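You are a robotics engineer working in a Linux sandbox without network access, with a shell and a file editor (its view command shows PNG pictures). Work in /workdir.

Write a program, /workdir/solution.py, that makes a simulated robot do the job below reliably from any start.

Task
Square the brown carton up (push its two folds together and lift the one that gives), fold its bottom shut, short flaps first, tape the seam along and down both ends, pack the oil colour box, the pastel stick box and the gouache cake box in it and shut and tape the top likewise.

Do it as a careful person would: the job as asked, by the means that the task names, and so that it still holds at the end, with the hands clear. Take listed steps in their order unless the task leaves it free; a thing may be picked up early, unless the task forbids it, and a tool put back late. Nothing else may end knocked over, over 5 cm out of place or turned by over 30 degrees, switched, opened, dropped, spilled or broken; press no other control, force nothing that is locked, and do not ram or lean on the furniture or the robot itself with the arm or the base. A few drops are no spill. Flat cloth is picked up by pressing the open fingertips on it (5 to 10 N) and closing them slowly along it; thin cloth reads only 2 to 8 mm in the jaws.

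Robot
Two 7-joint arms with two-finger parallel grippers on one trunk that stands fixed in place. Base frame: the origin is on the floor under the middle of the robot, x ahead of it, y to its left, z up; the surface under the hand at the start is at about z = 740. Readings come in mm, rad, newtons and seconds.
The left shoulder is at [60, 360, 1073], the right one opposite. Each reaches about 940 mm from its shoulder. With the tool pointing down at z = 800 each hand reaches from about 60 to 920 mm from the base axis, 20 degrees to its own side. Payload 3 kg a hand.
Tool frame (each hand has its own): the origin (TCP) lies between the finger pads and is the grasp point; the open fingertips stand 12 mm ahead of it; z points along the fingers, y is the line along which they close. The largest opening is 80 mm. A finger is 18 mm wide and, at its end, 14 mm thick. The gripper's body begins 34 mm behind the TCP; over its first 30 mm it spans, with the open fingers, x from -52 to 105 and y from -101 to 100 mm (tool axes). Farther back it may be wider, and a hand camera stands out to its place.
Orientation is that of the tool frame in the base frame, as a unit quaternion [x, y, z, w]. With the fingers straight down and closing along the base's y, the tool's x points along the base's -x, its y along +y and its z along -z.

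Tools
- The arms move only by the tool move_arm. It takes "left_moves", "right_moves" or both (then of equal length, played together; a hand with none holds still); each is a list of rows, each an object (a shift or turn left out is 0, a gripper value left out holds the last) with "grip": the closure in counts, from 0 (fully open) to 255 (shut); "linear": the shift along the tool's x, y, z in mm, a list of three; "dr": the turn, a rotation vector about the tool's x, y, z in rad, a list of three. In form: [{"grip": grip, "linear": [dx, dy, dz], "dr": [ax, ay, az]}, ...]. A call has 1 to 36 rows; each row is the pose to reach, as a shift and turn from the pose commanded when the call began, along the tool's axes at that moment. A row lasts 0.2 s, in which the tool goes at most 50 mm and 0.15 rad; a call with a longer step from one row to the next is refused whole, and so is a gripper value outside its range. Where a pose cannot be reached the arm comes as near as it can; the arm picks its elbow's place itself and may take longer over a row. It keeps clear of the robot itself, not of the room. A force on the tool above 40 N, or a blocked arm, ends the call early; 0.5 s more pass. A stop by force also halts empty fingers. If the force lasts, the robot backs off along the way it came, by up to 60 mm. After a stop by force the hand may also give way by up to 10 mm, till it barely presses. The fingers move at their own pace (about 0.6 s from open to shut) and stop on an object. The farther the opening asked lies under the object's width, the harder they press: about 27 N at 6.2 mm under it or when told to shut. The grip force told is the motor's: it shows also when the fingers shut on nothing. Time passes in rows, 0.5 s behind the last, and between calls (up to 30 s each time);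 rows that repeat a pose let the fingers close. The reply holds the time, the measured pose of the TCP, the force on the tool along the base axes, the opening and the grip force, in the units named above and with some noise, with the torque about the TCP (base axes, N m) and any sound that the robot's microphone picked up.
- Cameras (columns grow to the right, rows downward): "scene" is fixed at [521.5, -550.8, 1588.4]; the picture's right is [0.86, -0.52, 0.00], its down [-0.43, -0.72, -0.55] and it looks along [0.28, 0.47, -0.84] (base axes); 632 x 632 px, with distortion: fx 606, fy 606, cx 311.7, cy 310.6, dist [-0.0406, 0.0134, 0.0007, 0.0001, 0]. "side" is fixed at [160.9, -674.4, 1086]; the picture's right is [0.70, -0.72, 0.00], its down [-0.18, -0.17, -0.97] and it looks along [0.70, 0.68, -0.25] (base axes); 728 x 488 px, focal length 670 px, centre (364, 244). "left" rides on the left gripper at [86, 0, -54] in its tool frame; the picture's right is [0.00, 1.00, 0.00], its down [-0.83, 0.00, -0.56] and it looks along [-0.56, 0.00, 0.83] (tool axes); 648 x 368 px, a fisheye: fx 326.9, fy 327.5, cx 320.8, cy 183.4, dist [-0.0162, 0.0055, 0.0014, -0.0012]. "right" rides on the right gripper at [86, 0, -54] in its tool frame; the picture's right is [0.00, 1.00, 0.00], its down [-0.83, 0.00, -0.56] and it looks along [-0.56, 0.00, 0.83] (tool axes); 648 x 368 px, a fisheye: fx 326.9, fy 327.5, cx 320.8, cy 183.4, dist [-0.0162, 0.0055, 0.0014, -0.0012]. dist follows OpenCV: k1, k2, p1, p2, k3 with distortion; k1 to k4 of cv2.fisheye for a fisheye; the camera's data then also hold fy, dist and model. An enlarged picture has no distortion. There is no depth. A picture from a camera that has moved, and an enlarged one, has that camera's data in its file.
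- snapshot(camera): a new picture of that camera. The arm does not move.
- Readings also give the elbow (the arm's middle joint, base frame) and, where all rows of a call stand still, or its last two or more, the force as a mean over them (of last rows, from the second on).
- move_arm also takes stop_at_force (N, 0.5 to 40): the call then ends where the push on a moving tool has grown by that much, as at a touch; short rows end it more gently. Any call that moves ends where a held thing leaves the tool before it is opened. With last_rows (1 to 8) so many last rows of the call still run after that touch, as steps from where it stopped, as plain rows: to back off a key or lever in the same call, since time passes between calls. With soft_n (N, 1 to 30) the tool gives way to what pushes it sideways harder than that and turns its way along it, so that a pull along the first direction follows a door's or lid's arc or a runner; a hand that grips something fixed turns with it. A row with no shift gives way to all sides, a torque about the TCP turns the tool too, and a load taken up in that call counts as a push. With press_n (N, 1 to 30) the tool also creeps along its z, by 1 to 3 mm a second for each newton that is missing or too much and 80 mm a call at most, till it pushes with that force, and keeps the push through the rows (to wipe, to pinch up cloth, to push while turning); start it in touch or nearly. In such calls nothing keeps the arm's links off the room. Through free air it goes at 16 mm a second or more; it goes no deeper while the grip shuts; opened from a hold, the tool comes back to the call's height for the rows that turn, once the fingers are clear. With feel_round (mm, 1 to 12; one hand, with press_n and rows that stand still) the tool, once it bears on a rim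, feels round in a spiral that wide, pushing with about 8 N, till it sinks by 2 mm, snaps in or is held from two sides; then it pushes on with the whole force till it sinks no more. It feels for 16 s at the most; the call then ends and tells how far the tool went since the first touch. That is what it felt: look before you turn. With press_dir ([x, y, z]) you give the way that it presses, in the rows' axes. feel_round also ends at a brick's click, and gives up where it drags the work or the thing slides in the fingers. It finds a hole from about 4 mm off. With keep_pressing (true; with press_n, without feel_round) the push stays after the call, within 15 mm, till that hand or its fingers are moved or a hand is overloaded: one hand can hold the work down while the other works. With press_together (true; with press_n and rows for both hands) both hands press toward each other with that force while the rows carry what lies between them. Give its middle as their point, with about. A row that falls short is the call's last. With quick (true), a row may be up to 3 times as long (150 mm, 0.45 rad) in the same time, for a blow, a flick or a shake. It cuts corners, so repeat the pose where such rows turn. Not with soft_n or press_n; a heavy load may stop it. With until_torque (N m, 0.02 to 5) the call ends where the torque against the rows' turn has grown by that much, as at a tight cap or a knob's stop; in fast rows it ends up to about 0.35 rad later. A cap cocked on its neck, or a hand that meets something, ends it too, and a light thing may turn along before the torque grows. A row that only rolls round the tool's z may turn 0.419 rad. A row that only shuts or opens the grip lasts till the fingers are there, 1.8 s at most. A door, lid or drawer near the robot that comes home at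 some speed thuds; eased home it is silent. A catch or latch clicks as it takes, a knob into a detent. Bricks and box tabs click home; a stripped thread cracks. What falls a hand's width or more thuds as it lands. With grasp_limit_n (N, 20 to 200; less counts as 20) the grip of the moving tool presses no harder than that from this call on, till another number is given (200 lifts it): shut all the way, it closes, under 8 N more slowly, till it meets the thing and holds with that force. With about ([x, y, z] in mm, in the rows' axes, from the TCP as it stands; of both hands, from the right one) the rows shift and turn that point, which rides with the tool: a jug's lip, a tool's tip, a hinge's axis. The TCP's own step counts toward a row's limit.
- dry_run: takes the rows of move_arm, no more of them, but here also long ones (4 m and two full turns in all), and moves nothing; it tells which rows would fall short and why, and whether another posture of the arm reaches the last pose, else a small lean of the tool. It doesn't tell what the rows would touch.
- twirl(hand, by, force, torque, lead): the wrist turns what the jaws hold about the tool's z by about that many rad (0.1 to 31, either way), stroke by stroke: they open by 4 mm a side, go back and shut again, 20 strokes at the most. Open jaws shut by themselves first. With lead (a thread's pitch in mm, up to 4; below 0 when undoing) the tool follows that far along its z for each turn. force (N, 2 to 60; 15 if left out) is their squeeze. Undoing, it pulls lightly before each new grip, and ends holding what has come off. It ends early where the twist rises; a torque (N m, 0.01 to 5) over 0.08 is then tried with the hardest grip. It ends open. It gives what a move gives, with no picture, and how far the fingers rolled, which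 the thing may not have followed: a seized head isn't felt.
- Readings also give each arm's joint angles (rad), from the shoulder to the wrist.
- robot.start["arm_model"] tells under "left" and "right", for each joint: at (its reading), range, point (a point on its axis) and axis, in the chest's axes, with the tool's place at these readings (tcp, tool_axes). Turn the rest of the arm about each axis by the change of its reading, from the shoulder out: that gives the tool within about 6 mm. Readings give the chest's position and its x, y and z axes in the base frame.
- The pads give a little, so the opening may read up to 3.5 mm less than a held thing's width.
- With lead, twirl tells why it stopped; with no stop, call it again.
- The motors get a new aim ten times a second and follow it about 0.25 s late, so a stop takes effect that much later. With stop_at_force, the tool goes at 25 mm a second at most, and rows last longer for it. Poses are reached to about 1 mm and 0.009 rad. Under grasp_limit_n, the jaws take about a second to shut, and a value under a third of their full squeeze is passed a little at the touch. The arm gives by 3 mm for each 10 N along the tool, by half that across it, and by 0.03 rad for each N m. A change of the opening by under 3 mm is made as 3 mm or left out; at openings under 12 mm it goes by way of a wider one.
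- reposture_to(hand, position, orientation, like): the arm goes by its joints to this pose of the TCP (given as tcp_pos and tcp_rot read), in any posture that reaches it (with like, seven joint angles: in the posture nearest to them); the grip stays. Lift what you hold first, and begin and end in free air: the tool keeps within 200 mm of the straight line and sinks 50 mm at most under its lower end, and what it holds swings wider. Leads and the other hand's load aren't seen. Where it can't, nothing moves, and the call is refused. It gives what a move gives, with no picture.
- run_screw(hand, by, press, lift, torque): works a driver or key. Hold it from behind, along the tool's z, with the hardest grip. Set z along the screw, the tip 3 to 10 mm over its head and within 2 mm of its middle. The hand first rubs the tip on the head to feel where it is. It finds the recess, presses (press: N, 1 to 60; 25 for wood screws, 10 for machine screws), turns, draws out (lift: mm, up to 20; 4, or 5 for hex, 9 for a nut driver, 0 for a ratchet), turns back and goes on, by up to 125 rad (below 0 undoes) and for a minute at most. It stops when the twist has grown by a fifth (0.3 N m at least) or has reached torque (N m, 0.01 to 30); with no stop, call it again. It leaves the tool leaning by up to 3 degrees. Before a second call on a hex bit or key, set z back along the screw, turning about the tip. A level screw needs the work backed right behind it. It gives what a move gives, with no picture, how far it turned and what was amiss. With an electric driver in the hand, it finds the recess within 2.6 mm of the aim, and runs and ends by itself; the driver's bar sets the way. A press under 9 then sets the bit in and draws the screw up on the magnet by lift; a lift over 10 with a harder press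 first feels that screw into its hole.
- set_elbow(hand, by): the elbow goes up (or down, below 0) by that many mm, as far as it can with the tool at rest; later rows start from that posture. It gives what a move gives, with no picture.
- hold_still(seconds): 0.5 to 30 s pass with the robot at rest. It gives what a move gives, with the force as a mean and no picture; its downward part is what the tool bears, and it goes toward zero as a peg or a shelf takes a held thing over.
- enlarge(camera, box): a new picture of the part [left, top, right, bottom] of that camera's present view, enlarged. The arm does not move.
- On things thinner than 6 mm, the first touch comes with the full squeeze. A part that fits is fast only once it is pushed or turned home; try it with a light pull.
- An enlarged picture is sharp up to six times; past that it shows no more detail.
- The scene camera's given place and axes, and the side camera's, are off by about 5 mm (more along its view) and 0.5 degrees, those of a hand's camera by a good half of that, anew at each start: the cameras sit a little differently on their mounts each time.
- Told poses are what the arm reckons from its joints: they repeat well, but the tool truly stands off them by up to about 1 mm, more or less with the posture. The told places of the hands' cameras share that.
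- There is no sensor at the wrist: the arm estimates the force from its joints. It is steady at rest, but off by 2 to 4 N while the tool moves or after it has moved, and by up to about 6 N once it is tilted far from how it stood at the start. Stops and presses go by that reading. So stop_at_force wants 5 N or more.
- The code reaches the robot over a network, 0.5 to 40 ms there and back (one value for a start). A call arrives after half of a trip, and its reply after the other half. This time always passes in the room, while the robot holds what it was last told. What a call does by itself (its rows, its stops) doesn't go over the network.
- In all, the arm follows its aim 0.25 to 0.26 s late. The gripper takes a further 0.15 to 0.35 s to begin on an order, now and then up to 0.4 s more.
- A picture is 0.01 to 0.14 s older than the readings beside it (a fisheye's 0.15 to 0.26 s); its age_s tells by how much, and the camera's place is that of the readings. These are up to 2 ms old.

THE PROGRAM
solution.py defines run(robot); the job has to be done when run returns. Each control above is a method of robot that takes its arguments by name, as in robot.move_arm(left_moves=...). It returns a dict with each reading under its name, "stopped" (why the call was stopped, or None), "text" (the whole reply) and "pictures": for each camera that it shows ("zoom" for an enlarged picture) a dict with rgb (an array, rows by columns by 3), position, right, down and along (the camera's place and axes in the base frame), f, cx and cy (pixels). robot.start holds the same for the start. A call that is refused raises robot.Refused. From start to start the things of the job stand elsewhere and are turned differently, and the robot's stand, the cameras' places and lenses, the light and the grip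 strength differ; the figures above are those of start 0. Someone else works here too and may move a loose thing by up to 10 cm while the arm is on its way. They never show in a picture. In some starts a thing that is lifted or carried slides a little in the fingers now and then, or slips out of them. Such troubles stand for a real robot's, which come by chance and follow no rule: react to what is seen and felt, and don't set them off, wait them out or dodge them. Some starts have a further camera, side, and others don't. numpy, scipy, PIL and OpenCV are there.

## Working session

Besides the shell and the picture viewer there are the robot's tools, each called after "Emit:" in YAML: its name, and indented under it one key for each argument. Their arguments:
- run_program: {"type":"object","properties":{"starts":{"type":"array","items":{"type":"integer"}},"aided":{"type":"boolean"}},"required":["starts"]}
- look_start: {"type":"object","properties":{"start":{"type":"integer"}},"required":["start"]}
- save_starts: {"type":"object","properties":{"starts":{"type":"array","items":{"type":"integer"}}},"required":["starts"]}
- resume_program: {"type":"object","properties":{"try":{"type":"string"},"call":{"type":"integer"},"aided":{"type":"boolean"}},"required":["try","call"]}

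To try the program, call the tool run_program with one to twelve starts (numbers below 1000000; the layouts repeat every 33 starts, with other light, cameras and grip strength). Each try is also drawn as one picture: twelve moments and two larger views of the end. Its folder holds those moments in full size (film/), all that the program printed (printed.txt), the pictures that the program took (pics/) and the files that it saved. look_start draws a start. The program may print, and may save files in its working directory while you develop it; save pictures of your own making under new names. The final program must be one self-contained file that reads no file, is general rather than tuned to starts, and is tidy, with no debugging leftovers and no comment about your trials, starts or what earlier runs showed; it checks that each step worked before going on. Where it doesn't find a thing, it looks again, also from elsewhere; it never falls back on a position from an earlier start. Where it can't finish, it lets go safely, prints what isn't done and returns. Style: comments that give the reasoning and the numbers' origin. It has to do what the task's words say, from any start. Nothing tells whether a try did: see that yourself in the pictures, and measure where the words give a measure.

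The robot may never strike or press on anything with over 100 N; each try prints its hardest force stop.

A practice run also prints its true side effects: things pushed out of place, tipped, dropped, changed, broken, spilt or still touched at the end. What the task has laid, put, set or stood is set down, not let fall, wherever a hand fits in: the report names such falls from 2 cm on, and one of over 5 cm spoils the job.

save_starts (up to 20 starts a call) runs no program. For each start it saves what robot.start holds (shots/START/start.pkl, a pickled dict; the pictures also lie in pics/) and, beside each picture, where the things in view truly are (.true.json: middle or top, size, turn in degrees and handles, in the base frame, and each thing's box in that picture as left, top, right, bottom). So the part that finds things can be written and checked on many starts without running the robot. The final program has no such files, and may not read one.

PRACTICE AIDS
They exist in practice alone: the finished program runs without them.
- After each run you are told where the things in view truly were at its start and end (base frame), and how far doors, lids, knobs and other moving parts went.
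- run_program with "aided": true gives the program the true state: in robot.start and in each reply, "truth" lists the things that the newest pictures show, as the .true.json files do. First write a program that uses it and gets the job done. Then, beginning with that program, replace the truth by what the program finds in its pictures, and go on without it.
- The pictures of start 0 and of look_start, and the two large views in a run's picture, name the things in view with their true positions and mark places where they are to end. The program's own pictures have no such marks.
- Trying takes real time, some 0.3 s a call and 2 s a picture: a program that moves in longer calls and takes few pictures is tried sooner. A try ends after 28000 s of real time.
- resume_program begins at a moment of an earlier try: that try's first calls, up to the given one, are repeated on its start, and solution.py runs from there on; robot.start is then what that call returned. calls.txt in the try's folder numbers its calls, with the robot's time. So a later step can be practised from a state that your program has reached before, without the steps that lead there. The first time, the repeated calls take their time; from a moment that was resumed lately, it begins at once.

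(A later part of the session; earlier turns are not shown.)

```bash
cd /workdir; sed -n 441,865p src/c_steps.py; cat src/d_run.py
```

```text
    def slide_shut(self, *way, by_ends=False):
        """Slides the carton by its walls, so that the two that are held come to lie along each Place's x in turn."""
        carton, goal = self.carton, way[-1]
        # 3.5 mm give about 7 N, twice what the packed carton weighs.
        self.slide([Place(carton.origin, carton.yaw - 90 * by_ends), *way], END if by_ends else SIDE, -25, 8, 18, 3.5)
        self.carton = Standing(vec(*goal.origin[:2], carton.origin[2]), goal.yaw - 90 * by_ends, carton.skew, carton.flaps)
        self.look()

    def slide_to_spot(self):
        """The walls slip along between the fingers, so to come nearer or go farther the carton is slid aslant."""
        carton, spot = self.carton, self.spot
        (ahead, aside, _), slant = spot.local(carton.origin), carton.yaw - spot.yaw
        if not -20 < ahead < min(20, 685 - spot.origin[0]) or abs(slant) > 25:       # farther, its far end is out of reach
            slant = slant if abs(slant) > 25 else 40
            turned = Place(carton.origin, spot.yaw + slant)
            across = turned.at(0, np.clip(ahead / cos_sin(slant)[1], -90, 90))
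            self.slide_shut(turned, Place(across, turned.yaw), Place(across, spot.yaw), spot)
        elif abs(aside) > 12 or abs(slant) > 5:
            self.slide_shut(spot)

    def turn_round(self):
        """Turns the shut carton until its far end is the near one, in two strokes of up to 90 degrees."""
        pivot = Place(self.spot.at(-8, 0), 52.0)       # in this slant both arms reach their ends of it equally well
        self.slide_shut(pivot)
        self.slide_shut(pivot, by_ends=True)

    def fold_long_flaps(self):
        """Folds the long flaps flat, one after the other. They come back to about 50, and keep the short ones down.

        They jam on the short flaps' edges unless those lie flat, so the left hand holds both of those down at first.
        Their creases take 0.45 N m, so they too are led by their edges, under about 12 N.
        """
        arms, carton = self.arms, self.carton
        near, far, right, left = carton.flaps

        def on_edge(hand, angle, press):
            side, (cos, sin), reach = OUTWARD[hand], cos_sin(angle), FLAP + 1 - press
            rotation = pointing_down(-90 * side, -42)
            # The right hand works toward the far end, past the left one. The edge rolls over the fingertips by 9.
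            point = vec(35 - 35 * side, side * (SIDE - reach * sin + CARD / 2 * cos), reach * cos + CARD / 2 * sin)
            return carton.pose(point - rotation @ vec(np.interp(angle, (40, 90), (2, -7)), 0, TIP), rotation)

        def lead(hand, begin, end):
            angles = np.linspace(begin, end, int(abs(end - begin) / 8) + 2)
            arms.go(hand, *(on_edge(hand, a, np.interp(a, (24, 60), (4.5, 0))) for a in angles), step=7)

        def take_up(hand, begin, end):
            arms.travel(hand, on_edge(hand, begin, -60)[0], carton.yaw - 90 * OUTWARD[hand], -42, opening=2)
            arms.trim(hand)
            arms.go(hand, on_edge(hand, begin, -10))
            lead(hand, begin, max(begin, end))

        def let_go(hand):
            arms.go(hand, *(on_edge(hand, a, 0) for a in (78, 68, 58)), on_edge(hand, 45, -4), on_edge(hand, 35, -15), step=10)
            arms.shift(hand, -100 * arms.aim[hand][1][:, 2])

        self.make_way('left')
        if right < 30:
            between = FLAP * (cos_sin(near)[1] - cos_sin(far)[1]) / 2
            arms.travel('left', carton.at(between, 33, 120), carton.yaw - 90, opening=80)
            arms.trim('left')
            arms.go('left', (carton.at(between, 33, 62), None))
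            arms.go('left', (carton.at(between, 33, 35), None), (carton.at(0, 33, 9), None), step=12)
        take_up('right', right, 40)
        if right < 30:
            arms.go('left', (carton.at(0, 36, 60), None), (carton.at(0, 40, 110), None), (carton.at(0, 120, 150), None))
        lead('right', max(right, 40), 88)
        take_up('left', left, 60)           # meanwhile the right hand's pressure keeps the carton from sliding
        let_go('right')
        lead('left', max(left, 60), 88)
        let_go('left')
        self.look([88, 88, 50, 50])

    def hold_seam(self):
        """Presses both long flaps flat at the near end, a fingertip on each, with the hand leaning out of the gun's way."""
        arms, carton = self.arms, self.carton
        rotation = pointing_down(0, -30)

        def at_height(z):
            return carton.pose(vec(-92, 0, z) - rotation @ vec(FINGER, 0, TIP), rotation)

        cos, sin = cos_sin(carton.flaps[2:].min())
        arms.travel('left', at_height(FLAP * cos + 50)[0], carton.yaw, -30, opening=max(2 * (SIDE - FLAP * sin) + 24, 46))
        arms.trim('left')
        arms.go('left', at_height(FLAP * cos + 10))
        arms.go('left', at_height(min(FLAP * cos + 5, 20)), step=8)
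        arms.go('left', at_height(-5), step=5, opening=46)      # about 18 N
        self.look([90, 90, 90, 90], ['right'])

    # ------------------------------------------------------------ taping

    def tumble_gun(self, roll, rest, part):
        """Draws the gun by that part to the free middle of the bench and turns it there; then draws it on to its
        place if it lies on its plate, or else rolls it a quarter turn toward that, far enough for it to tip over."""
        arms, azimuth = self.arms, bearing(roll.origin - SHOULDER['right'])
        yaw = wrap(roll.yaw, azimuth + 45)
        reverse = 180 * (abs(yaw - azimuth - 45) > 140)       # where the last joint ends, the hand goes the other way round
        yaw = wrap(yaw + reverse, azimuth + 45)
        goal = yaw + 90 if reverse else self.gun.yaw
        tip = 85 if rest[2, 2] < -0.9 else 50 * rest[1, 2]

        def hand(point, heading, share=0.0, above=5.0):
            tilt = rot('z', heading) @ rot('y', 15 * share) @ rot('x', tip * share)     # 15 keep the hand off the bench
            turn = tilt @ rot('z', reverse) @ rest
            return gun_on_bench(point, turn) + turn @ part + above * UP, tilt @ DOWN

        grasp = hand(roll.origin, yaw, above=2)[0]
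        arms.travel('right', grasp * vec(1, 1, 0) + 1000 * UP, yaw, opening=80)
        arms.go('right', (grasp + 60 * UP, None), step=25)
        arms.trim('right')
        if not arms.go('right', (grasp, pointing_down(yaw)), step=10, until_force=12):
            arms.grip('right', 0)
            if arms.opening('right') > 15:
                way = [hand(roll.origin, yaw)] + [hand(self.open_bench, heading) for heading in np.linspace(yaw, goal, 16)]
                if not reverse:
                    way += [hand(self.open_bench, goal, share) for share in np.linspace(0.1, 1, 10)] if tip else [
                        hand(self.gun.at(*GUN_ROLL), goal, above=2)]
                arms.holding['right'] = 'fallen gun'
                with suppress(Slipped):
                    arms.go('right', *way, step=25, turn=6)
                arms.holding['right'] = None
                self.gun_astray = Place(self.open_bench, 0.0)
        arms.grip('right', 80)
        arms.shift('right', -90 * arms.aim['right'][1][:, 2], step=15)

    def fetch_gun(self):
        """If the gun has fallen, brings it back to its place and onto its plate."""
        arms = self.arms
        for _ in range(12):
            if not self.gun_astray:
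                return
            arms.park(*HANDS)
            roll, rest = self.eyes.fallen_gun(self.gun_astray)
            self.gun_astray, turn, carton = roll, roll.turn @ rest, self.carton
            gun, is_flat = Place(gun_on_bench(roll.origin, turn), roll.yaw), abs(rest[2, 2]) > 0.9
            # On edge it is taken by what stands highest, or the hand's body would meet that.
            middle = GUN_ROLL * vec(1, 1, 0)
            part = GUN_BUTT if is_flat else max((GUN_BUTT, GUN_ROLLER, middle + 35 * turn[2]), key=lambda p: turn[2] @ p)
            grasp, way = gun.origin + turn @ part, (self.open_bench - roll.origin) * vec(1, 1, 0)
            swept = np.vstack([outline(Place(place + k * way, roll.yaw), *size) for k in np.linspace(0, 1, 8)
                               for place, size in ((gun.origin, (307, 125)), (grasp, (224, 204)))])
            blocked = clearance(swept, [(carton, 2 * END, 2 * SIDE)]) < 15
            if rest[2, 2] > 0.9 and gun.is_near(self.gun, 25, 12):
                self.gun_astray = None
            elif blocked and self.carton_aside():
                continue
            elif in_reach('right', grasp, pointing_down(0)) and not (blocked and is_flat):
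                self.tumble_gun(roll, rest, part)
            else:
                heading = bearing(roll.origin - SHOULDER['right'])
                top = Place(roll.origin, heading).at(-25, 0, 56) if is_flat else grasp + 15 * UP
                arms.travel('right', Place(top, heading).at(-150, 0, 180), heading + 180, 20)
                self.drag('right', top, top + way * min(250 / np.linalg.norm(way), 1), heading, 5)
                self.gun_astray = Place(arms.aim['right'][0], 0.0)
        raise Trouble('the tape gun could not be brought back')

    def carton_aside(self):
        """Slides the carton to the left, as far as the boxes allow. Tells whether that was left to do, and worked."""
        if self.carton.origin[1] > 80:
            return False
        try:
            self.slide_shut(Place(vec(self.carton.origin[0], 100, 0), self.spot.yaw))
        except Trouble:                   # the gun lies where the fingers would go
            self.back_off()
            self.look()
            return False
        return True

    def gun_raised(self, share):
        """The right hand's pose as it rolls the gun up from its side, about its nose, which stays on the bench.

        Lifted flat, the gun would twist in the fingers under its own weight. The handle rises by 26 degrees, to keep
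        the hand's body off the bench, and swings toward the carton, to keep the wrist within reach.
        """
        foot = GUN_ROLLER + (TABLE - GUN_LEVEL) * UP
        turn = rot('z', self.gun.yaw - 47 * share) @ rot('y', 26 * share) @ rot('x', 72 * share)
        return self.gun.at(*foot) + 9 * np.hypot(*turn[2, :2]) * UP + turn @ (GUN_GRIP - foot), turn @ DOWN

    def grasp_gun(self):
        arms = self.arms
        self.gun_astray = self.gun
        arms.travel('right', self.gun.at(*GUN_GRIP) + 190 * UP, self.gun.yaw, opening=44)
        gun = self.eyes.gun(self.gun)
        if not gun or not gun.is_near(self.gun, 35, 15):
            raise Trouble('the tape gun is not in its place')
        grasp = gun.at(*GUN_GRIP)
        arms.travel('right', grasp + 45 * UP, gun.yaw)
        arms.trim('right')
        if not arms.go('right', (grasp, pointing_down(gun.yaw)), step=10, until_force=20):
            arms.grip('right', 0)       # the roller is 183 from the fingers: they need all their force
        if not 18 < arms.opening('right') < 26:
            arms.grip('right', 44)
            raise Trouble('the handle was missed')
        arms.holding['right'] = 'gun'

    def return_gun(self):
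        """Carries the gun low round the carton, sets its nose down and rolls it onto its side, as it lay."""
        arms, upright = self.arms, self.gun_raised(1)
        position, rotation = arms.aim['right']
        arms.go('right', (vec(position[0], min(position[1], self.carton.origin[1] - 190), position[2]), None),
                (upright[0] + 50 * UP, upright[1]), step=35, turn=7)
        arms.go('right', *map(self.gun_raised, np.linspace(1, 0.05, 10)), step=20)
        arms.go('right', self.gun_raised(0), step=3, until_force=8)
        arms.holding['right'] = self.gun_astray = None
        arms.grip('right', 44)
        arms.shift('right', 150 * UP)

    def tape(self):
        """Draws the gun along the seam and down the near wall, and tips it onto its blade.

        The tape takes hold from about 5 N on. The handle prises the jaws open at 0.028 N m for each newton of their
        force, so the gun is aimed at the card along its own length. At the far wall there is no room for that: there
        it hangs, and only a strong grip can begin the strip on that wall. The roller is lifted round the edges, on
        which it would jam; the tape spans those few millimetres by itself.
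        """
        arms, was_shut = self.arms, self.carton.flaps.min() > 80
        self.hold_seam()
        carton = self.carton
        wall, top, tail = END + CARD / 2, CARD / 2, 60.0
        lever = GUN_ROLLER - GUN_GRIP

        def gun_at(x, z, pitch, y=-3.0):
            turn = rot('y', pitch) @ rot('x', 90)
            return carton.pose(vec(x, y, z) - turn @ lever, turn @ DOWN)

        def give(pitch, load):
            """The arm gives 0.3 mm/N, and through the gun's long lever 1 mm/N more across that lever."""
            across = vec(*cos_sin(pitch + 10.6)[::-1])
            return 0.3 * load + across * (across @ load)

        def rolling(x, z, normal, pitch, push=10.0, drag=3.0):
            """The roller pressed on the point (x, z), whose normal stands `normal` degrees up from +x."""
            cos, sin = cos_sin(normal)
            load = push * vec(cos, sin) + drag * vec(sin, -cos)
            return gun_at(*(vec(x, z) + ROLLER_RADIUS * vec(cos, sin) - give(pitch, load)), pitch)

        def bear_on(x, z, normal, pitch, least, tries):
            """Presses until the push is felt to be right, in case the gun sits in the fingers otherwise than thought."""
            nonlocal lever
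            cos, sin = cos_sin(normal)
            unloaded = arms.force('right')
            for _ in range(tries):
                arms.go('right', rolling(x, z, normal, pitch, drag=0), step=4)
                push = (arms.force('right') - unloaded) @ carton.turn @ vec(cos, 0, sin)
                if least < push < 15:
                    return
                deeper = np.clip(0.8 * (10 - push) * give(pitch, vec(cos, sin)) @ vec(cos, sin), -6, 5)
                lever = lever + deeper * vec(cos, 0, sin) @ rot('y', pitch) @ rot('x', 90)

        def pin(x, y, z, lean):
            rotation = pointing_down(-90, -lean)
            return carton.pose(vec(x, y, z) - rotation @ vec(FINGER, 0, TIP), rotation)

        arms.park('right')
        self.grasp_gun()
        from_far_wall = arms.last['right_grasp_force'] > 33 and not was_shut
        arms.go('right', *map(self.gun_raised, np.linspace(0.1, 1, 10)), step=20)
        low = TABLE + 30 - carton.origin[2]
        arms.go('right', (arms.aim['right'][0] + 15 * UP, None), gun_at(100, low, 35, -230), step=25, turn=7)
        begin = wall - (12 if from_far_wall else 21)       # in a weak grip the roller may hang 15 off its place
        if from_far_wall:
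            arms.go('right', gun_at(134, 3 - tail, 85, -120), gun_at(134, 3 - tail, 85), step=25)
            bear_on(wall, 3 - tail, 0, 85, 3, 2)
            arms.go('right', rolling(wall, -5, 0, 85), gun_at(wall + 5, 4, 85), gun_at(wall + 9, 17, 85),
                    gun_at(begin, 21, 90), step=6)
        else:
            arms.go('right', gun_at(begin, 26, 45, -135), gun_at(begin, 26, 90), step=25)
        arms.heard = ''
        bear_on(begin, top, 90, 90, 7, 4)
        arms.go('right', rolling(-20, top, 90, 90), step=8)
        if 'rip' not in arms.heard and not was_shut:
            raise Trouble('no tape came off the roll')
        # The tape holds the flaps now. The left hand clears the seam and pins the carton down beside it.
        arms.shift('left', vec(-10, 0, 30))
        arms.go('left', carton.pose(vec(-110, 130, 90), rot('x', -25) @ pointing_down(-45)), pin(0, 110, 60, 45),
                pin(0, 56, 12, 45), opening=2)
        arms.go('left', pin(0, 56, -3, 45), step=6)
        arms.go('right', rolling(3 - wall, top, 90, 90), gun_at(-wall - 4, 17, 90), step=8)
        arms.go('right', *(gun_at(-wall - 4 - 2 * i, 17 - i, 90 - 7.8 * i) for i in range(1, 11)), step=30)
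        # From the middle, with both fingertips and about 18 N, the left hand can hold the carton against the roller.
        arms.go('left', pin(0, 56, 20, 45), pin(35, 0, 15, 8), opening=80)
        arms.go('left', pin(35, 0, -7, 8), step=6)
        arms.go('right', gun_at(-wall - 22, -9, 12), step=6)
        free = arms.force('right')
        bear_on(-wall, -9, 180, 12, 6, 3)
        arms.go('right', rolling(-wall, -tail, 180, 12, 11), step=6)
        arms.heard = ''
        arms.go('right', *(rolling(-wall, -tail, 180, pitch, 3, 0) for pitch in np.linspace(12, 44, 7)), step=15)
        for pitch in (48, 51, 54):            # the blade touches at 50; failing that, the tape tears over it on leaving
            if 'snap' not in arms.heard and free[0] - arms.force('right')[0] < 8:
                arms.go('right', rolling(-wall, -tail, 180, pitch, 4, 0), step=8, turn=2.3)
        arms.go('right', gun_at(-145, -tail, 45), step=15)
        arms.go('left', pin(35, 0, 30, 8), pin(0, 200, 120, 8))
        # Not over the floor, where a slip would lose the gun: up, and along the carton's right side.
        arms.go('right', gun_at(-145, 25, 60), gun_at(-110, 25, 60, -130), gun_at(20, low + 45, 45, -200), step=30)
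        self.passes += 1
        self.return_gun()

    def shut_and_tape(self):
        """Does what the upper end needs next, as it is seen, until it is taped."""
        for _ in range(14):
            near, far, right, left = self.carton.flaps
            near_end = far_end = False
            if min(right, left) > 80:         # nothing but tape keeps them so flat
                self.arms.park('left')
                near_end, seam, far_end = self.eyes.taped(self.carton)
                if near_end and seam and far_end:
                    break
                if self.passes > 3:
                    self.doubts.append('the tape does not show all along a seam and down both its ends')
                    break
            self.fetch_gun()
            if near_end and not far_end:
                self.slide_to_spot()
                self.turn_round()
            if min(right, left) > 35:
                self.slide_to_spot()
                self.tape()
                self.look()
            elif right > 30:
                self.fold_long_flaps()
            elif min(near, far) < 50:
                self.crease_short_flap('right' if far < 50 else 'left')
            else:
                self.centre()
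                self.fold_long_flaps()
        else:
            raise Trouble('the flaps do not stay shut')
        self.passes = 0
        self.arms.park(*HANDS)

    # ------------------------------------------------------------ turning over and packing

    def turn_over(self):
        """Squeezes the long walls between both open hands and rolls the carton end over end."""
        if self.carton.origin[2] == RIM_UPRIGHT:
            return
        self.fetch_gun()
        self.slide_to_spot()
        arms, carton, before = self.arms, self.carton, 849.0
        after = RIM_INVERTED + CARD / 2 + TABLE - before

        def palm(hand, place, height, roll, slope, out):
            side = OUTWARD[hand]
            # Camera below at first, above in the end; the wrist slopes up either way, to keep the arm off the bench.
            rotation = rot('y', roll) @ pointing_down(-90 * side, -90) @ rot('y', slope if roll < 90 else -slope)
            point = vec(0, side * (SIDE + CARD / 2 + out + FINGER * cos_sin(slope)[1]), height - place.origin[2])
            return place.pose(point - TIP * rotation[:, 2], rotation)

        arms.travel_together({hand: (carton.at(0, OUTWARD[hand] * 190, 60), carton.yaw - 90 * OUTWARD[hand], -45)
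                              for hand in HANDS}, opening=80)
        arms.both(palm, (carton, before + 40, 0, 20, 60), (carton, before, 0, 10, 15))
        arms.trim(*HANDS)
        squeeze = -4.0                 # about 10 N from each side, ten times the carton's weight
        arms.both(palm, (carton, before, 0, 10, squeeze), step=4)
        # Its corners swing 156 from the fingers' line.
        arms.both(palm, (carton, 915, 0, 0, squeeze), step=15, turn=4)
        arms.both(palm, (carton, 915, 90, 0, squeeze), (carton, 915, 180, 0, squeeze), turn=6)
        arms.both(palm, (self.spot, 860, 180, 10, squeeze), step=15, turn=3)
        arms.both(palm, (self.spot, after + 10, 180, 10, squeeze), step=15)
        arms.both(palm, (self.spot, after - 3, 180, 10, squeeze), step=4)
        arms.both(palm, (self.spot, after, 180, 10, 25), step=8)
        arms.both(palm, (self.spot, 960, 180, 10, 90), (self.spot, 1020, 91, 0, 110), (self.spot, 1020, 0, 50, 110))
        self.carton = Standing(self.spot.origin + RIM_UPRIGHT * UP, self.spot.yaw)
        self.look()

    def spread_long_flaps(self):
        """Bends both long flaps out to 52 at once, so that they stay out at over 20 and let a hand in."""
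        arms, carton = self.arms, self.carton

        def spreader(hand, y, z):
            rotation = pointing_down(-90 * OUTWARD[hand], -10)
            return carton.pose(vec(0, OUTWARD[hand] * y, z) - TIP * rotation[:, 2] - FINGER * rotation[:, 0], rotation)

        arms.travel_together({hand: (spreader(hand, 64, 110)[0], carton.yaw - 90 * OUTWARD[hand], -10)
                              for hand in HANDS}, opening=80)
        arms.both(spreader, (64, 55), step=20)
        arms.both(spreader, (75, 55), (100, 48), (122, 33), step=8)
        arms.both(spreader, (100, 48), (75, 60), (75, 110), (150, 170))
        self.look([0, 0, -23, -23])

    def put_in(self, name, floor):
        """Carries a box low to beside the carton, then up, over the flap and down onto the pile."""
        arms, carton, height = self.arms, self.carton, BOXES[name][2]
        arms.park(*HANDS)
        arms.travel('left', vec(650, 250, 1000), -110, PACK_LEAN)
        held = self.pick(name, PACK_LEAN, (PACK_OFFSET,))
        if held is None:
            return False
        yaw, level = carton.yaw - 90, vec(1, 1, 0)
        middle, beside = carton.at(0, PACK_OFFSET) * level, carton.at(0, 215) * level
        # The hand cannot go below 779 without touching the walls: the lowest box is let go 8 mm short.
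        position = middle + max(779, floor + height + held[2]) * UP
        try:
            arms.travel('left', beside + arms.aim['left'][0][2] * UP, yaw, PACK_LEAN)
            arms.go('left', (beside + 950 * UP, None), (middle + 950 * UP, None), step=35)
            arms.trim('left')
            arms.go('left', (position + 15 * UP, pointing_down(yaw, PACK_LEAN)), step=15)
            self.release(name, position)
        except Slipped:
            self.boxes[name] = Place(arms.aim['left'][0] * level + (TABLE + height) * UP, yaw)
        arms.go('left', (arms.aim['left'][0] * level + 980 * UP, None), step=25)
        box = self.eyes.packed(name, carton, floor)
        if box and np.abs(carton.local(box.origin)[:2]).max() < 70:
            return True
        self.boxes[name] = self.eyes.box(name, self.boxes[name])
        return False

    def pack(self):
        """Piles the boxes across the carton's middle: there the hand fits in, and the short flaps swing past them."""
        for _ in range(16):
            if not self.boxes:
                return self.centre()
            name = next(iter(self.boxes))
            floor = TABLE + CARD + sum(size[2] for other, size in BOXES.items() if other not in self.boxes)
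            if self.carton.flaps[2:].max() > -17:
                self.spread_long_flaps()
            elif not self.is_shelved(name):
                self.clear_bench()
            else:
                if self.put_in(name, floor):
                    del self.boxes[name]
                self.look()
        raise Trouble('the boxes could not be packed')


def run(robot):
    job = Job(robot)
    steps = [('finding the things', job.survey), ('making room', job.clear_bench), ('squaring the carton up', job.erect),
             ('shutting and taping its bottom', job.shut_and_tape), ('turning it over', job.turn_over),
             ('packing the boxes', job.pack), ('shutting and taping its top', job.shut_and_tape),
             ('putting the tape gun back', job.fetch_gun)]
    for index, (name, step) in enumerate(steps):
        for attempt in range(8):
            try:
                if attempt and job.carton:
                    job.look()
                step()
                break
            except (Trouble, robot.Refused) as trouble:
                print(f'While {name}: {trouble}')
                job.back_off()
        else:
            job.doubts += [name for name, _ in steps[index:]]
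            break
    print('Not done: ' + '; '.join(job.doubts) + '.' if job.doubts else 'The carton is packed, shut and taped.')
```

```bash
cd /workdir; cat src/b_eyes.py; cat src/z_dev.py src/y_run.py; cat dev/tp.py dev/lg dev/m
```

```text
class Eyes:
    """Takes the hands' cameras to where they see well, and finds things in their pictures."""
    BENCH = (vec(720, -50), (300, 720))       # middle and reach of all that the arms can get at
    VANTAGES = ((0, 0), (40, 20), (60, -30))  # how much higher and farther out a look at the carton is tried again
    SUPPORTED = 0.44                          # a shape in its right place has over 0.6, in a wrong one under 0.3

    def __init__(self, robot, arms):
        self.robot, self.arms = robot, arms
        self.cameras = {hand: Camera() for hand in HANDS}

    def shoot(self, *hands):
        self.arms.rest()                      # a picture is up to 0.26 s old, and the arm lags by as much
        return [View(self.robot.snapshot(camera=hand)['pictures'][hand], self.arms.opening(hand), self.cameras[hand])
                for hand in hands]

    def overview(self, hands=HANDS, shift=0.0):
        """Three views of the bench for each hand, from above the tallest thing on it and turned three ways."""
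        arms, views = self.arms, []
        arms.move({hand: [(arms.aim[hand][0] * vec(1, 1, 0) + 1120 * UP, None)] for hand in hands})
        for x, y, z, yaw in ((520, 170, 1100, 55), (470, 320, 1180, 0), (640, 170, 1080, -90)):
            arms.travel_together({hand: (vec(x + shift, -90 + OUTWARD[hand] * y, z + abs(shift)), OUTWARD[hand] * yaw, 0)
                                  for hand in hands}, opening=80)
            views += self.shoot(*hands)
        arms.park(*hands)
        return views

    def survey(self):
        """The bench's front edge and left end, the flat carton, the gun and the boxes."""
        for shift in (0, 40, -40):
            views = self.overview(shift=shift)
            for camera in self.cameras.values():
                camera.cast = learn_cast([view for view in views if view.camera is camera])
            flat, gun = find_flat(views), find_gun(views, *self.BENCH)
            boxes = {name: find_box(views, name, *self.BENCH) for name in BOXES}
            if flat is not None and gun and all(boxes.values()):
                calibrate(views, flat, gun, boxes)
                return *find_rims(views), self.middle_of(flat), gun, boxes
        raise Trouble('not all things were found on the bench')

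    def search(self, what, hand, find):
        """Looks from where the hand is, then from 120 higher, then all over the bench."""
        found = find(self.shoot(hand), False)
        if found is None:
            self.arms.shift(hand, vec(-40, 0, 120), opening=80)
            found = find(self.shoot(hand), False)
        for hands, shift in (([hand], 0), (HANDS, 40)):
            if found is None:
                found = find(self.overview(hands, shift), True)
        if found is None:
            raise Trouble(f'the {what} is not to be seen')
        return found

    def box(self, name, guess, hand='left'):
        return self.search(name, hand, lambda views, anywhere: find_box(
            views, name, *(self.BENCH if anywhere else (guess.origin, (220, 220)))))

    def gun(self, guess):
        """The gun where it lies on its plate under the right hand; None if it does not."""
        return find_gun(self.shoot('right'), guess.origin, (320, 320))

    def fallen_gun(self, guess):
        """The Place of the gun's roll and the gun's turn within that, from two views above where it seems to be."""
        for shift in (0, 40, -40, 0, 40):
            views, way = [], (guess.origin - SHOULDER['right']) * vec(1, 1, 0)
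            ray = Place(SHOULDER['right'], bearing(way))
            for side in (-1, 1):
                self.arms.travel('right', ray.at(np.clip(np.linalg.norm(way) - 130, 400, 740), 80 * side, 20),
                                 ray.yaw - 25 * side, opening=80)
                views += self.shoot('right')
            roll, rest, score = find_fallen_gun(views, spot_gun(views, guess.origin, (330, 330)))
            if score > 0.42 and roll.is_near(guess, 110, 360):
                return roll, rest
            guess = roll if score > 0.42 else spot_gun(self.overview(shift=shift), *self.BENCH)
        raise Trouble('the tape gun is not to be seen')

    @staticmethod
    def middle_of(flat):
        return Place(as_place(flat, TABLE).at(0, -WIDTH / 2), flat[2])

    def flat(self, guess):
        self.arms.travel('right', guess.origin + vec(-130, 0, 340), 0, opening=80)
        return self.middle_of(self.search('flat carton', 'right', lambda views, _: find_flat(views)))

    def hover(self, place, height, hands=HANDS, shift=0.0):
        """From the two sides, and with the cameras outward, each hand sees the whole carton and not the other hand."""
        self.arms.travel_together({hand: (place.at(shift - 50, OUTWARD[hand] * 140) * vec(1, 1, 0) + height * UP,
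                                          place.yaw - 90 * OUTWARD[hand], 0) for hand in hands}, opening=80)
        return self.shoot(*hands)

    def lying(self, guess):
        """The sleeve's lower wall, and the angle to which it is open."""
        for higher, shift in self.VANTAGES:
            views = self.hover(Place(guess.at(0, 30), guess.yaw), 1120 + higher, HANDS, shift)
            values = find_sleeve(views, np.r_[as_values(guess), 70])
            if support(views, sleeve_shape(values)) > self.SUPPORTED:
                return as_place(values, TABLE), values[3]
        raise Trouble('the carton does not lie as it should')

    def standing(self, guess, hands=HANDS):
        for higher, shift in self.VANTAGES:
            views = self.hover(guess, guess.origin[2] + 255 + higher, hands, shift)
            carton, score = find_standing(views, guess)
            if score > self.SUPPORTED and np.linalg.norm(carton.origin - guess.origin) < 60:
                return carton
            if score > self.SUPPORTED:
                guess = carton
        raise Trouble('the carton does not stand as it should')

    def taped(self, carton):
        """Whether tape lies 45 down the near end, all along the seam, and 45 down the far end."""
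        seam = [(x, CARD / 2) for x in range(-100, 101, 20)]
        along, tails = np.zeros(len(seam), bool), []
        for end, x, z, yaw, lean in ((-1, -140, 110, 0, 0), (1, 115, 65, 180, 8)):       # the far end is just in reach
            self.arms.travel('right', carton.at(x, 0, z), carton.yaw + yaw, lean, opening=80)
            view, = self.shoot('right')
            along |= shows_tape(view, carton, seam)
            tails.append(shows_tape(view, carton, [(end * (END + CARD / 2), -z) for z in (15, 30, 45)]).all())
        return tails[0], along.all(), tails[1]

    def packed(self, name, carton, floor):
        """Where the box lies in the carton, seen by the left hand as it comes up out of it; None if it is not there."""
        return find_box(self.shoot('left'), name, carton.origin, (160, 160), floor)


# ================= dev only
import json, os, pickle, sys, traceback
np.set_printoptions(precision=1, suppress=True, linewidth=200)
def things(r):
    t = r.get('truth') or []
    return {x['name']: x for x in (t if isinstance(t, list) else t['things'])}
def brief(T):
    c = T.get('brown carton', {}); g = lambda n: T.get('brown carton ' + n, {}).get('now', np.nan)
    return (f"C{np.array(c.get('centre', [0]), int)} y{c.get('yaw')} t{c.get('tilt')} phi{g('right wall'):.0f} b " + ' '.join(f"{g(w + ' bottom flap'):.0f}" for w in ('right', 'left', 'back', 'front'))
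            + ' t ' + ' '.join(f"{g(w + ' top flap'):.0f}" for w in ('right', 'left', 'back', 'front')))
_call0 = Arms._call
def _call(self, method, **a):
    _call0(self, method, **a)
    f = sys._getframe(1)
    while f.f_back and not isinstance(f.f_locals.get('self'), (Job, Eyes)): f = f.f_back
    hs = [h for h in HANDS if h + '_moves' in a or a.get('hand') == h] or HANDS
    extra = [l[:140] for l in self.last['text'].split('\n') if not l.startswith(('t:', 'left_', 'left j', 'right_', 'right j', 'chest', 'stops so'))]
    qs = lambda h: min(min(q - lo, hi - q) for q, lo, hi in zip(np.degrees(self.last[h + '_joint angles']), (-166, -101, -166, 4, -166, -35, -211), (166, 101, 166, 176, 166, 181, 121)))
    with open('log.txt', 'a') as o:
        print(f"{self.last['t']:.1f} {f.f_code.co_name}:{f.f_lineno}", *[f"{h[0].upper()}{self.pose(h)[0]}F{self.force(h)}o{self.opening(h):.1f}g{self.last[h + "_grasp_force"]:.0f}m{qs(h):.0f}" for h in hs], brief(things(self.last)) if 'truth' in self.last else '', *extra, *[np.degrees(self.last[h + '_joint angles']).astype(int) for h in hs if qs(h) < 15], file=o)
Arms._call = _call
def keep(job, stage):
    st = {k: v for k, v in job.__dict__.items() if k not in ('arms', 'eyes') and not callable(v)}
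    st = dict(stage=stage, t=job.arms.last['t'], job=plain(st), aim=dict(job.arms.aim), holding=dict(job.arms.holding), eyes={h: dict(c.__dict__) for h, c in job.eyes.cameras.items()},
              pos=[job.arms.pose(h)[0] for h in HANDS])
    with open('states.pkl' if 'mock' in os.getcwd() else '/workdir/tmp/states.pkl', 'ab') as o: o.write(pickle.dumps(st))
    note(f"== {stage} at t={st['t']:.1f}")
def plain(x):
    if isinstance(x, Place): return ('@', type(x).__name__, dict(x.__dict__))
    if isinstance(x, dict): return {k: plain(v) for k, v in x.items()}
    return x
def unplain(x):
    if isinstance(x, tuple) and len(x) == 3 and isinstance(x[0], str) and x[0] == '@': return globals()[x[1]](**x[2])
    if isinstance(x, dict): return {k: unplain(v) for k, v in x.items()}
    return x
def restore(job):
    if job.arms.last['t'] < 1: return None
    best = None
    with open('/workdir/tmp/states.pkl', 'rb') as f:
        while True:
            try: st = pickle.load(f)
            except EOFError: break
            d = abs(st['t'] - job.arms.last['t']) * .3 + sum(np.linalg.norm(p - job.arms.pose(h)[0]) for p, h in zip(st['pos'], HANDS))
            if best is None or d <= best[0] + .05: best = (d, st)
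    st = best[1]; print('restored', st['stage'], 'mismatch', round(best[0], 1))
    job.__dict__.update(unplain(st['job'])); job.open_bench = vec(job.edge + 215, -430, 0); job.arms.aim = st['aim']; job.arms.holding = st['holding']; job.eyes.cameras.update({h: Camera(**d) for h, d in st['eyes'].items()})
    return st['stage']
#EDGES=[550,450,450,450,500,450,550,450,500,550,500,500,450,500,550,450,500,500,450,550,450,500,500,500,550,500,550,450,500,450,550,500,450]
def note(*a):
    with open('log.txt', 'a') as o: print('  #', *a, file=o)

class Spy:
    """logs pictures and compares what Eyes find with the truth (if aided)"""
    def __init__(self, robot, arms): self.r = robot; self.arms = arms; self.pics = []; self.T = {}; self.n = 0
    def __getattr__(self, k): return getattr(self.r, k)
    def snapshot(self, camera):
        r = self.r.snapshot(camera=camera); self.T.update(things(r)); self.pics.append({**r['pictures'][camera], 'hand': camera, 'opening': self.arms.opening(camera)}); return r
def true_standing(T):
    P = lambda n: vec(*T['brown carton' + n]['centre'])
    f, k = P(''), P(' back wall'); c = (f + k) / 2; es = (f - k) * np.sign((f - k)[1])
    yaw = wrap(T['brown carton']['yaw'], 0, 180); end = 'bottom' if c[2] > 830 else 'top'
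    out = Standing(vec(c[0], c[1], 0), yaw, wrap(bearing(es) - 90 - yaw), np.full(4, np.nan))
    for w in ('right', 'left', 'back', 'front'):
        t = T.get(f'brown carton {w} {end} flap')
        if t: p = out.local(vec(*t['pivot'])); out.flaps[int(p[0] > 0) if w in ('right', 'left') else 2 + int(p[1] > 0)] = t['now']
    return out
def sv(c): return np.r_[c.origin[:2], c.yaw, c.skew, c.flaps]
def spied(kind):
    f0 = getattr(Eyes, kind)
    def f(self, *a):
        if not isinstance(self.robot, Spy): self.robot = Spy(self.robot, self.arms)
        s = self.robot; s.pics, s.T = [], {}; out = 'failed'
        try:
            out = f0(self, *a); return out
        finally:
            s.n += 1; os.makedirs('obs', exist_ok=True); T = s.T
            g = next((x for x in a if isinstance(x, Place)), None)
            pickle.dump(dict(kind=kind, pics=s.pics, truth=T, guess=plain(g), args=[plain(x) for x in a], cams={h: dict(c.__dict__) for h, c in self.cameras.items()}), open(f'obs/{s.n:03d}_{kind}.pkl', 'wb'))
            tv = lambda n: vec(*T[n]['centre'][:2], T[n]['yaw']); val = out; err = ''
            try:
                if kind == 'survey': val = (out[:2], [c.mount for c in self.cameras.values()]); err = [as_values(out[2]) - as_values(self.middle_of(tv('brown carton') + (0, 0, 90)))] + [wrap(as_values(b) - tv(n), 0, 180) for n, b in out[4].items()]
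                elif kind in ('box', 'packed'): val = (a[0][:3], as_values(out)); err = wrap(val[1] - tv(a[0]), 0, 180)
                elif kind == 'fallen_gun': val = (as_values(out[0]), out[1][2]); err = np.r_[gun_on_bench(out[0].origin, out[0].turn @ out[1])[:2], out[0].yaw] - tv('red tape gun')
                elif kind == 'gun': val = as_values(out); err = val - tv('red tape gun')
                elif kind == 'flat': val = as_values(out); err = val - as_values(self.middle_of(tv('brown carton') + (0, 0, 90)))
                elif kind == 'lying': val = np.r_[as_values(out[0]), out[1]]; err = val[:3] - tv('brown carton') - (0, 0, 90)
                elif kind == 'standing': val = sv(out); err = val - sv(true_standing(T))
            except Exception: pass
            note(f'{s.n} {kind}[{len(s.pics)}]', val, 'ERR', err)
    setattr(Eyes, kind, f)
for _k in ('survey', 'box', 'gun', 'fallen_gun', 'flat', 'lying', 'standing', 'taped', 'packed'): spied(_k)

STOP = None
def staged(name):
    f0 = getattr(Job, name)
    def f(self, *a, **k):
        try: out = f0(self, *a, **k)
        except Stop: raise
        except Exception:
            if name in TOP: note(''.join(traceback.format_exc().splitlines(True)[-7:]))
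            raise
        self.done = getattr(self, 'done', []) + [name]
        keep(self, name)
        if name == STOP: raise Stop
        return out
    setattr(Job, name, f)
class Stop(BaseException): pass
TOP = ('survey', 'clear_bench', 'erect', 'shut_and_tape', 'turn_over', 'pack')
for _n in TOP + ('square_up', 'crease_short_flap', 'centre', 'fold_long_flaps', 'hold_seam', 'tape', 'turn_round', 'slide_shut', 'tumble_gun', 'fetch_gun', 'spread_long_flaps', 'put_in', 'back_off'): staged(_n)
_run, _init = run, Job.__init__
def run(robot):
    def init(self, robot):
        _init(self, robot); restore(self); todo = list(TOP[:5]) + ['pack', 'shut_and_tape']; skip = []
        for n in getattr(self, 'done', []):
            if n == todo[0]: skip.append(todo.pop(0))
        for n in set(skip):
            def once(n=n):
                if n in skip: return skip.remove(n)
                return getattr(Job, n)(self)
            self.__dict__[n] = once
        if skip and getattr(self, 'done')[-1] in ('tape', 'back_off', 'put_in', 'hold_seam') and self.carton: self.look()
    Job.__init__ = init
    with suppress(Stop): _run(robot)
# tp.py run start... : one line per tape pass: force x/z and opening of the right hand at each call while it holds the gun
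import sys,re,glob
for s in sys.argv[2:]:
    out=[]
    for l in open(glob.glob(f'/workdir/runs/{sys.argv[1]}_start{s}/log.txt')[0]):
        m=re.match(r'([\d.]+) (tape|bear_on):(\d+) .*?R\[([^\]]*)\]F\[([^\]]*)\]o([\d.]+)g(\d+)',l)
        if m and float(m[6])<60:
            f=list(map(float,m[5].split())); h=''.join(c for c,w in (('r','rip'),('S','snap'),('!','thud')) if w in l.split('heard')[-1] and 'heard' in l)
            o=float(m[6]); out.append(f"{f[0]:.0f}/{f[2]:.0f}"+(f"o{o:.0f}" if o>23.6 else '')+h); g=m[7]
        if ('taped[' in l or '== back_off' in l) and out:
            print(s,'g'+g,' '.join(out[2:]),''.join(w[0] for w in re.findall('True|False',l))); out=[]
#!/bin/bash
# lg run[:start] [grep pattern] [tail n] [width]
cd /workdir; r=${1%%:*}; s=; [[ $1 == *:* ]] && s=start${1##*:}; d=$(ls -d runs/${r}_${s}* | tail -1); grep -E "${2:-.}" $d/log.txt | tail -${3:-30} | sed 's/  */ /g; s/\[ /[/g; s/ \]/]/g' | cut -c1-${4:-260}
#!/bin/bash
# m [stop stage] [experiment file] : aided build
cd /workdir/src; cat a_base.py b_sight.py b_eyes.py c_steps.py d_run.py z_dev.py y_run.py ${2:+../$2} | sed "s/^STOP = None/STOP = '${1:-}'/" > ../solution.py; python3 -m py_compile ../solution.py
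```

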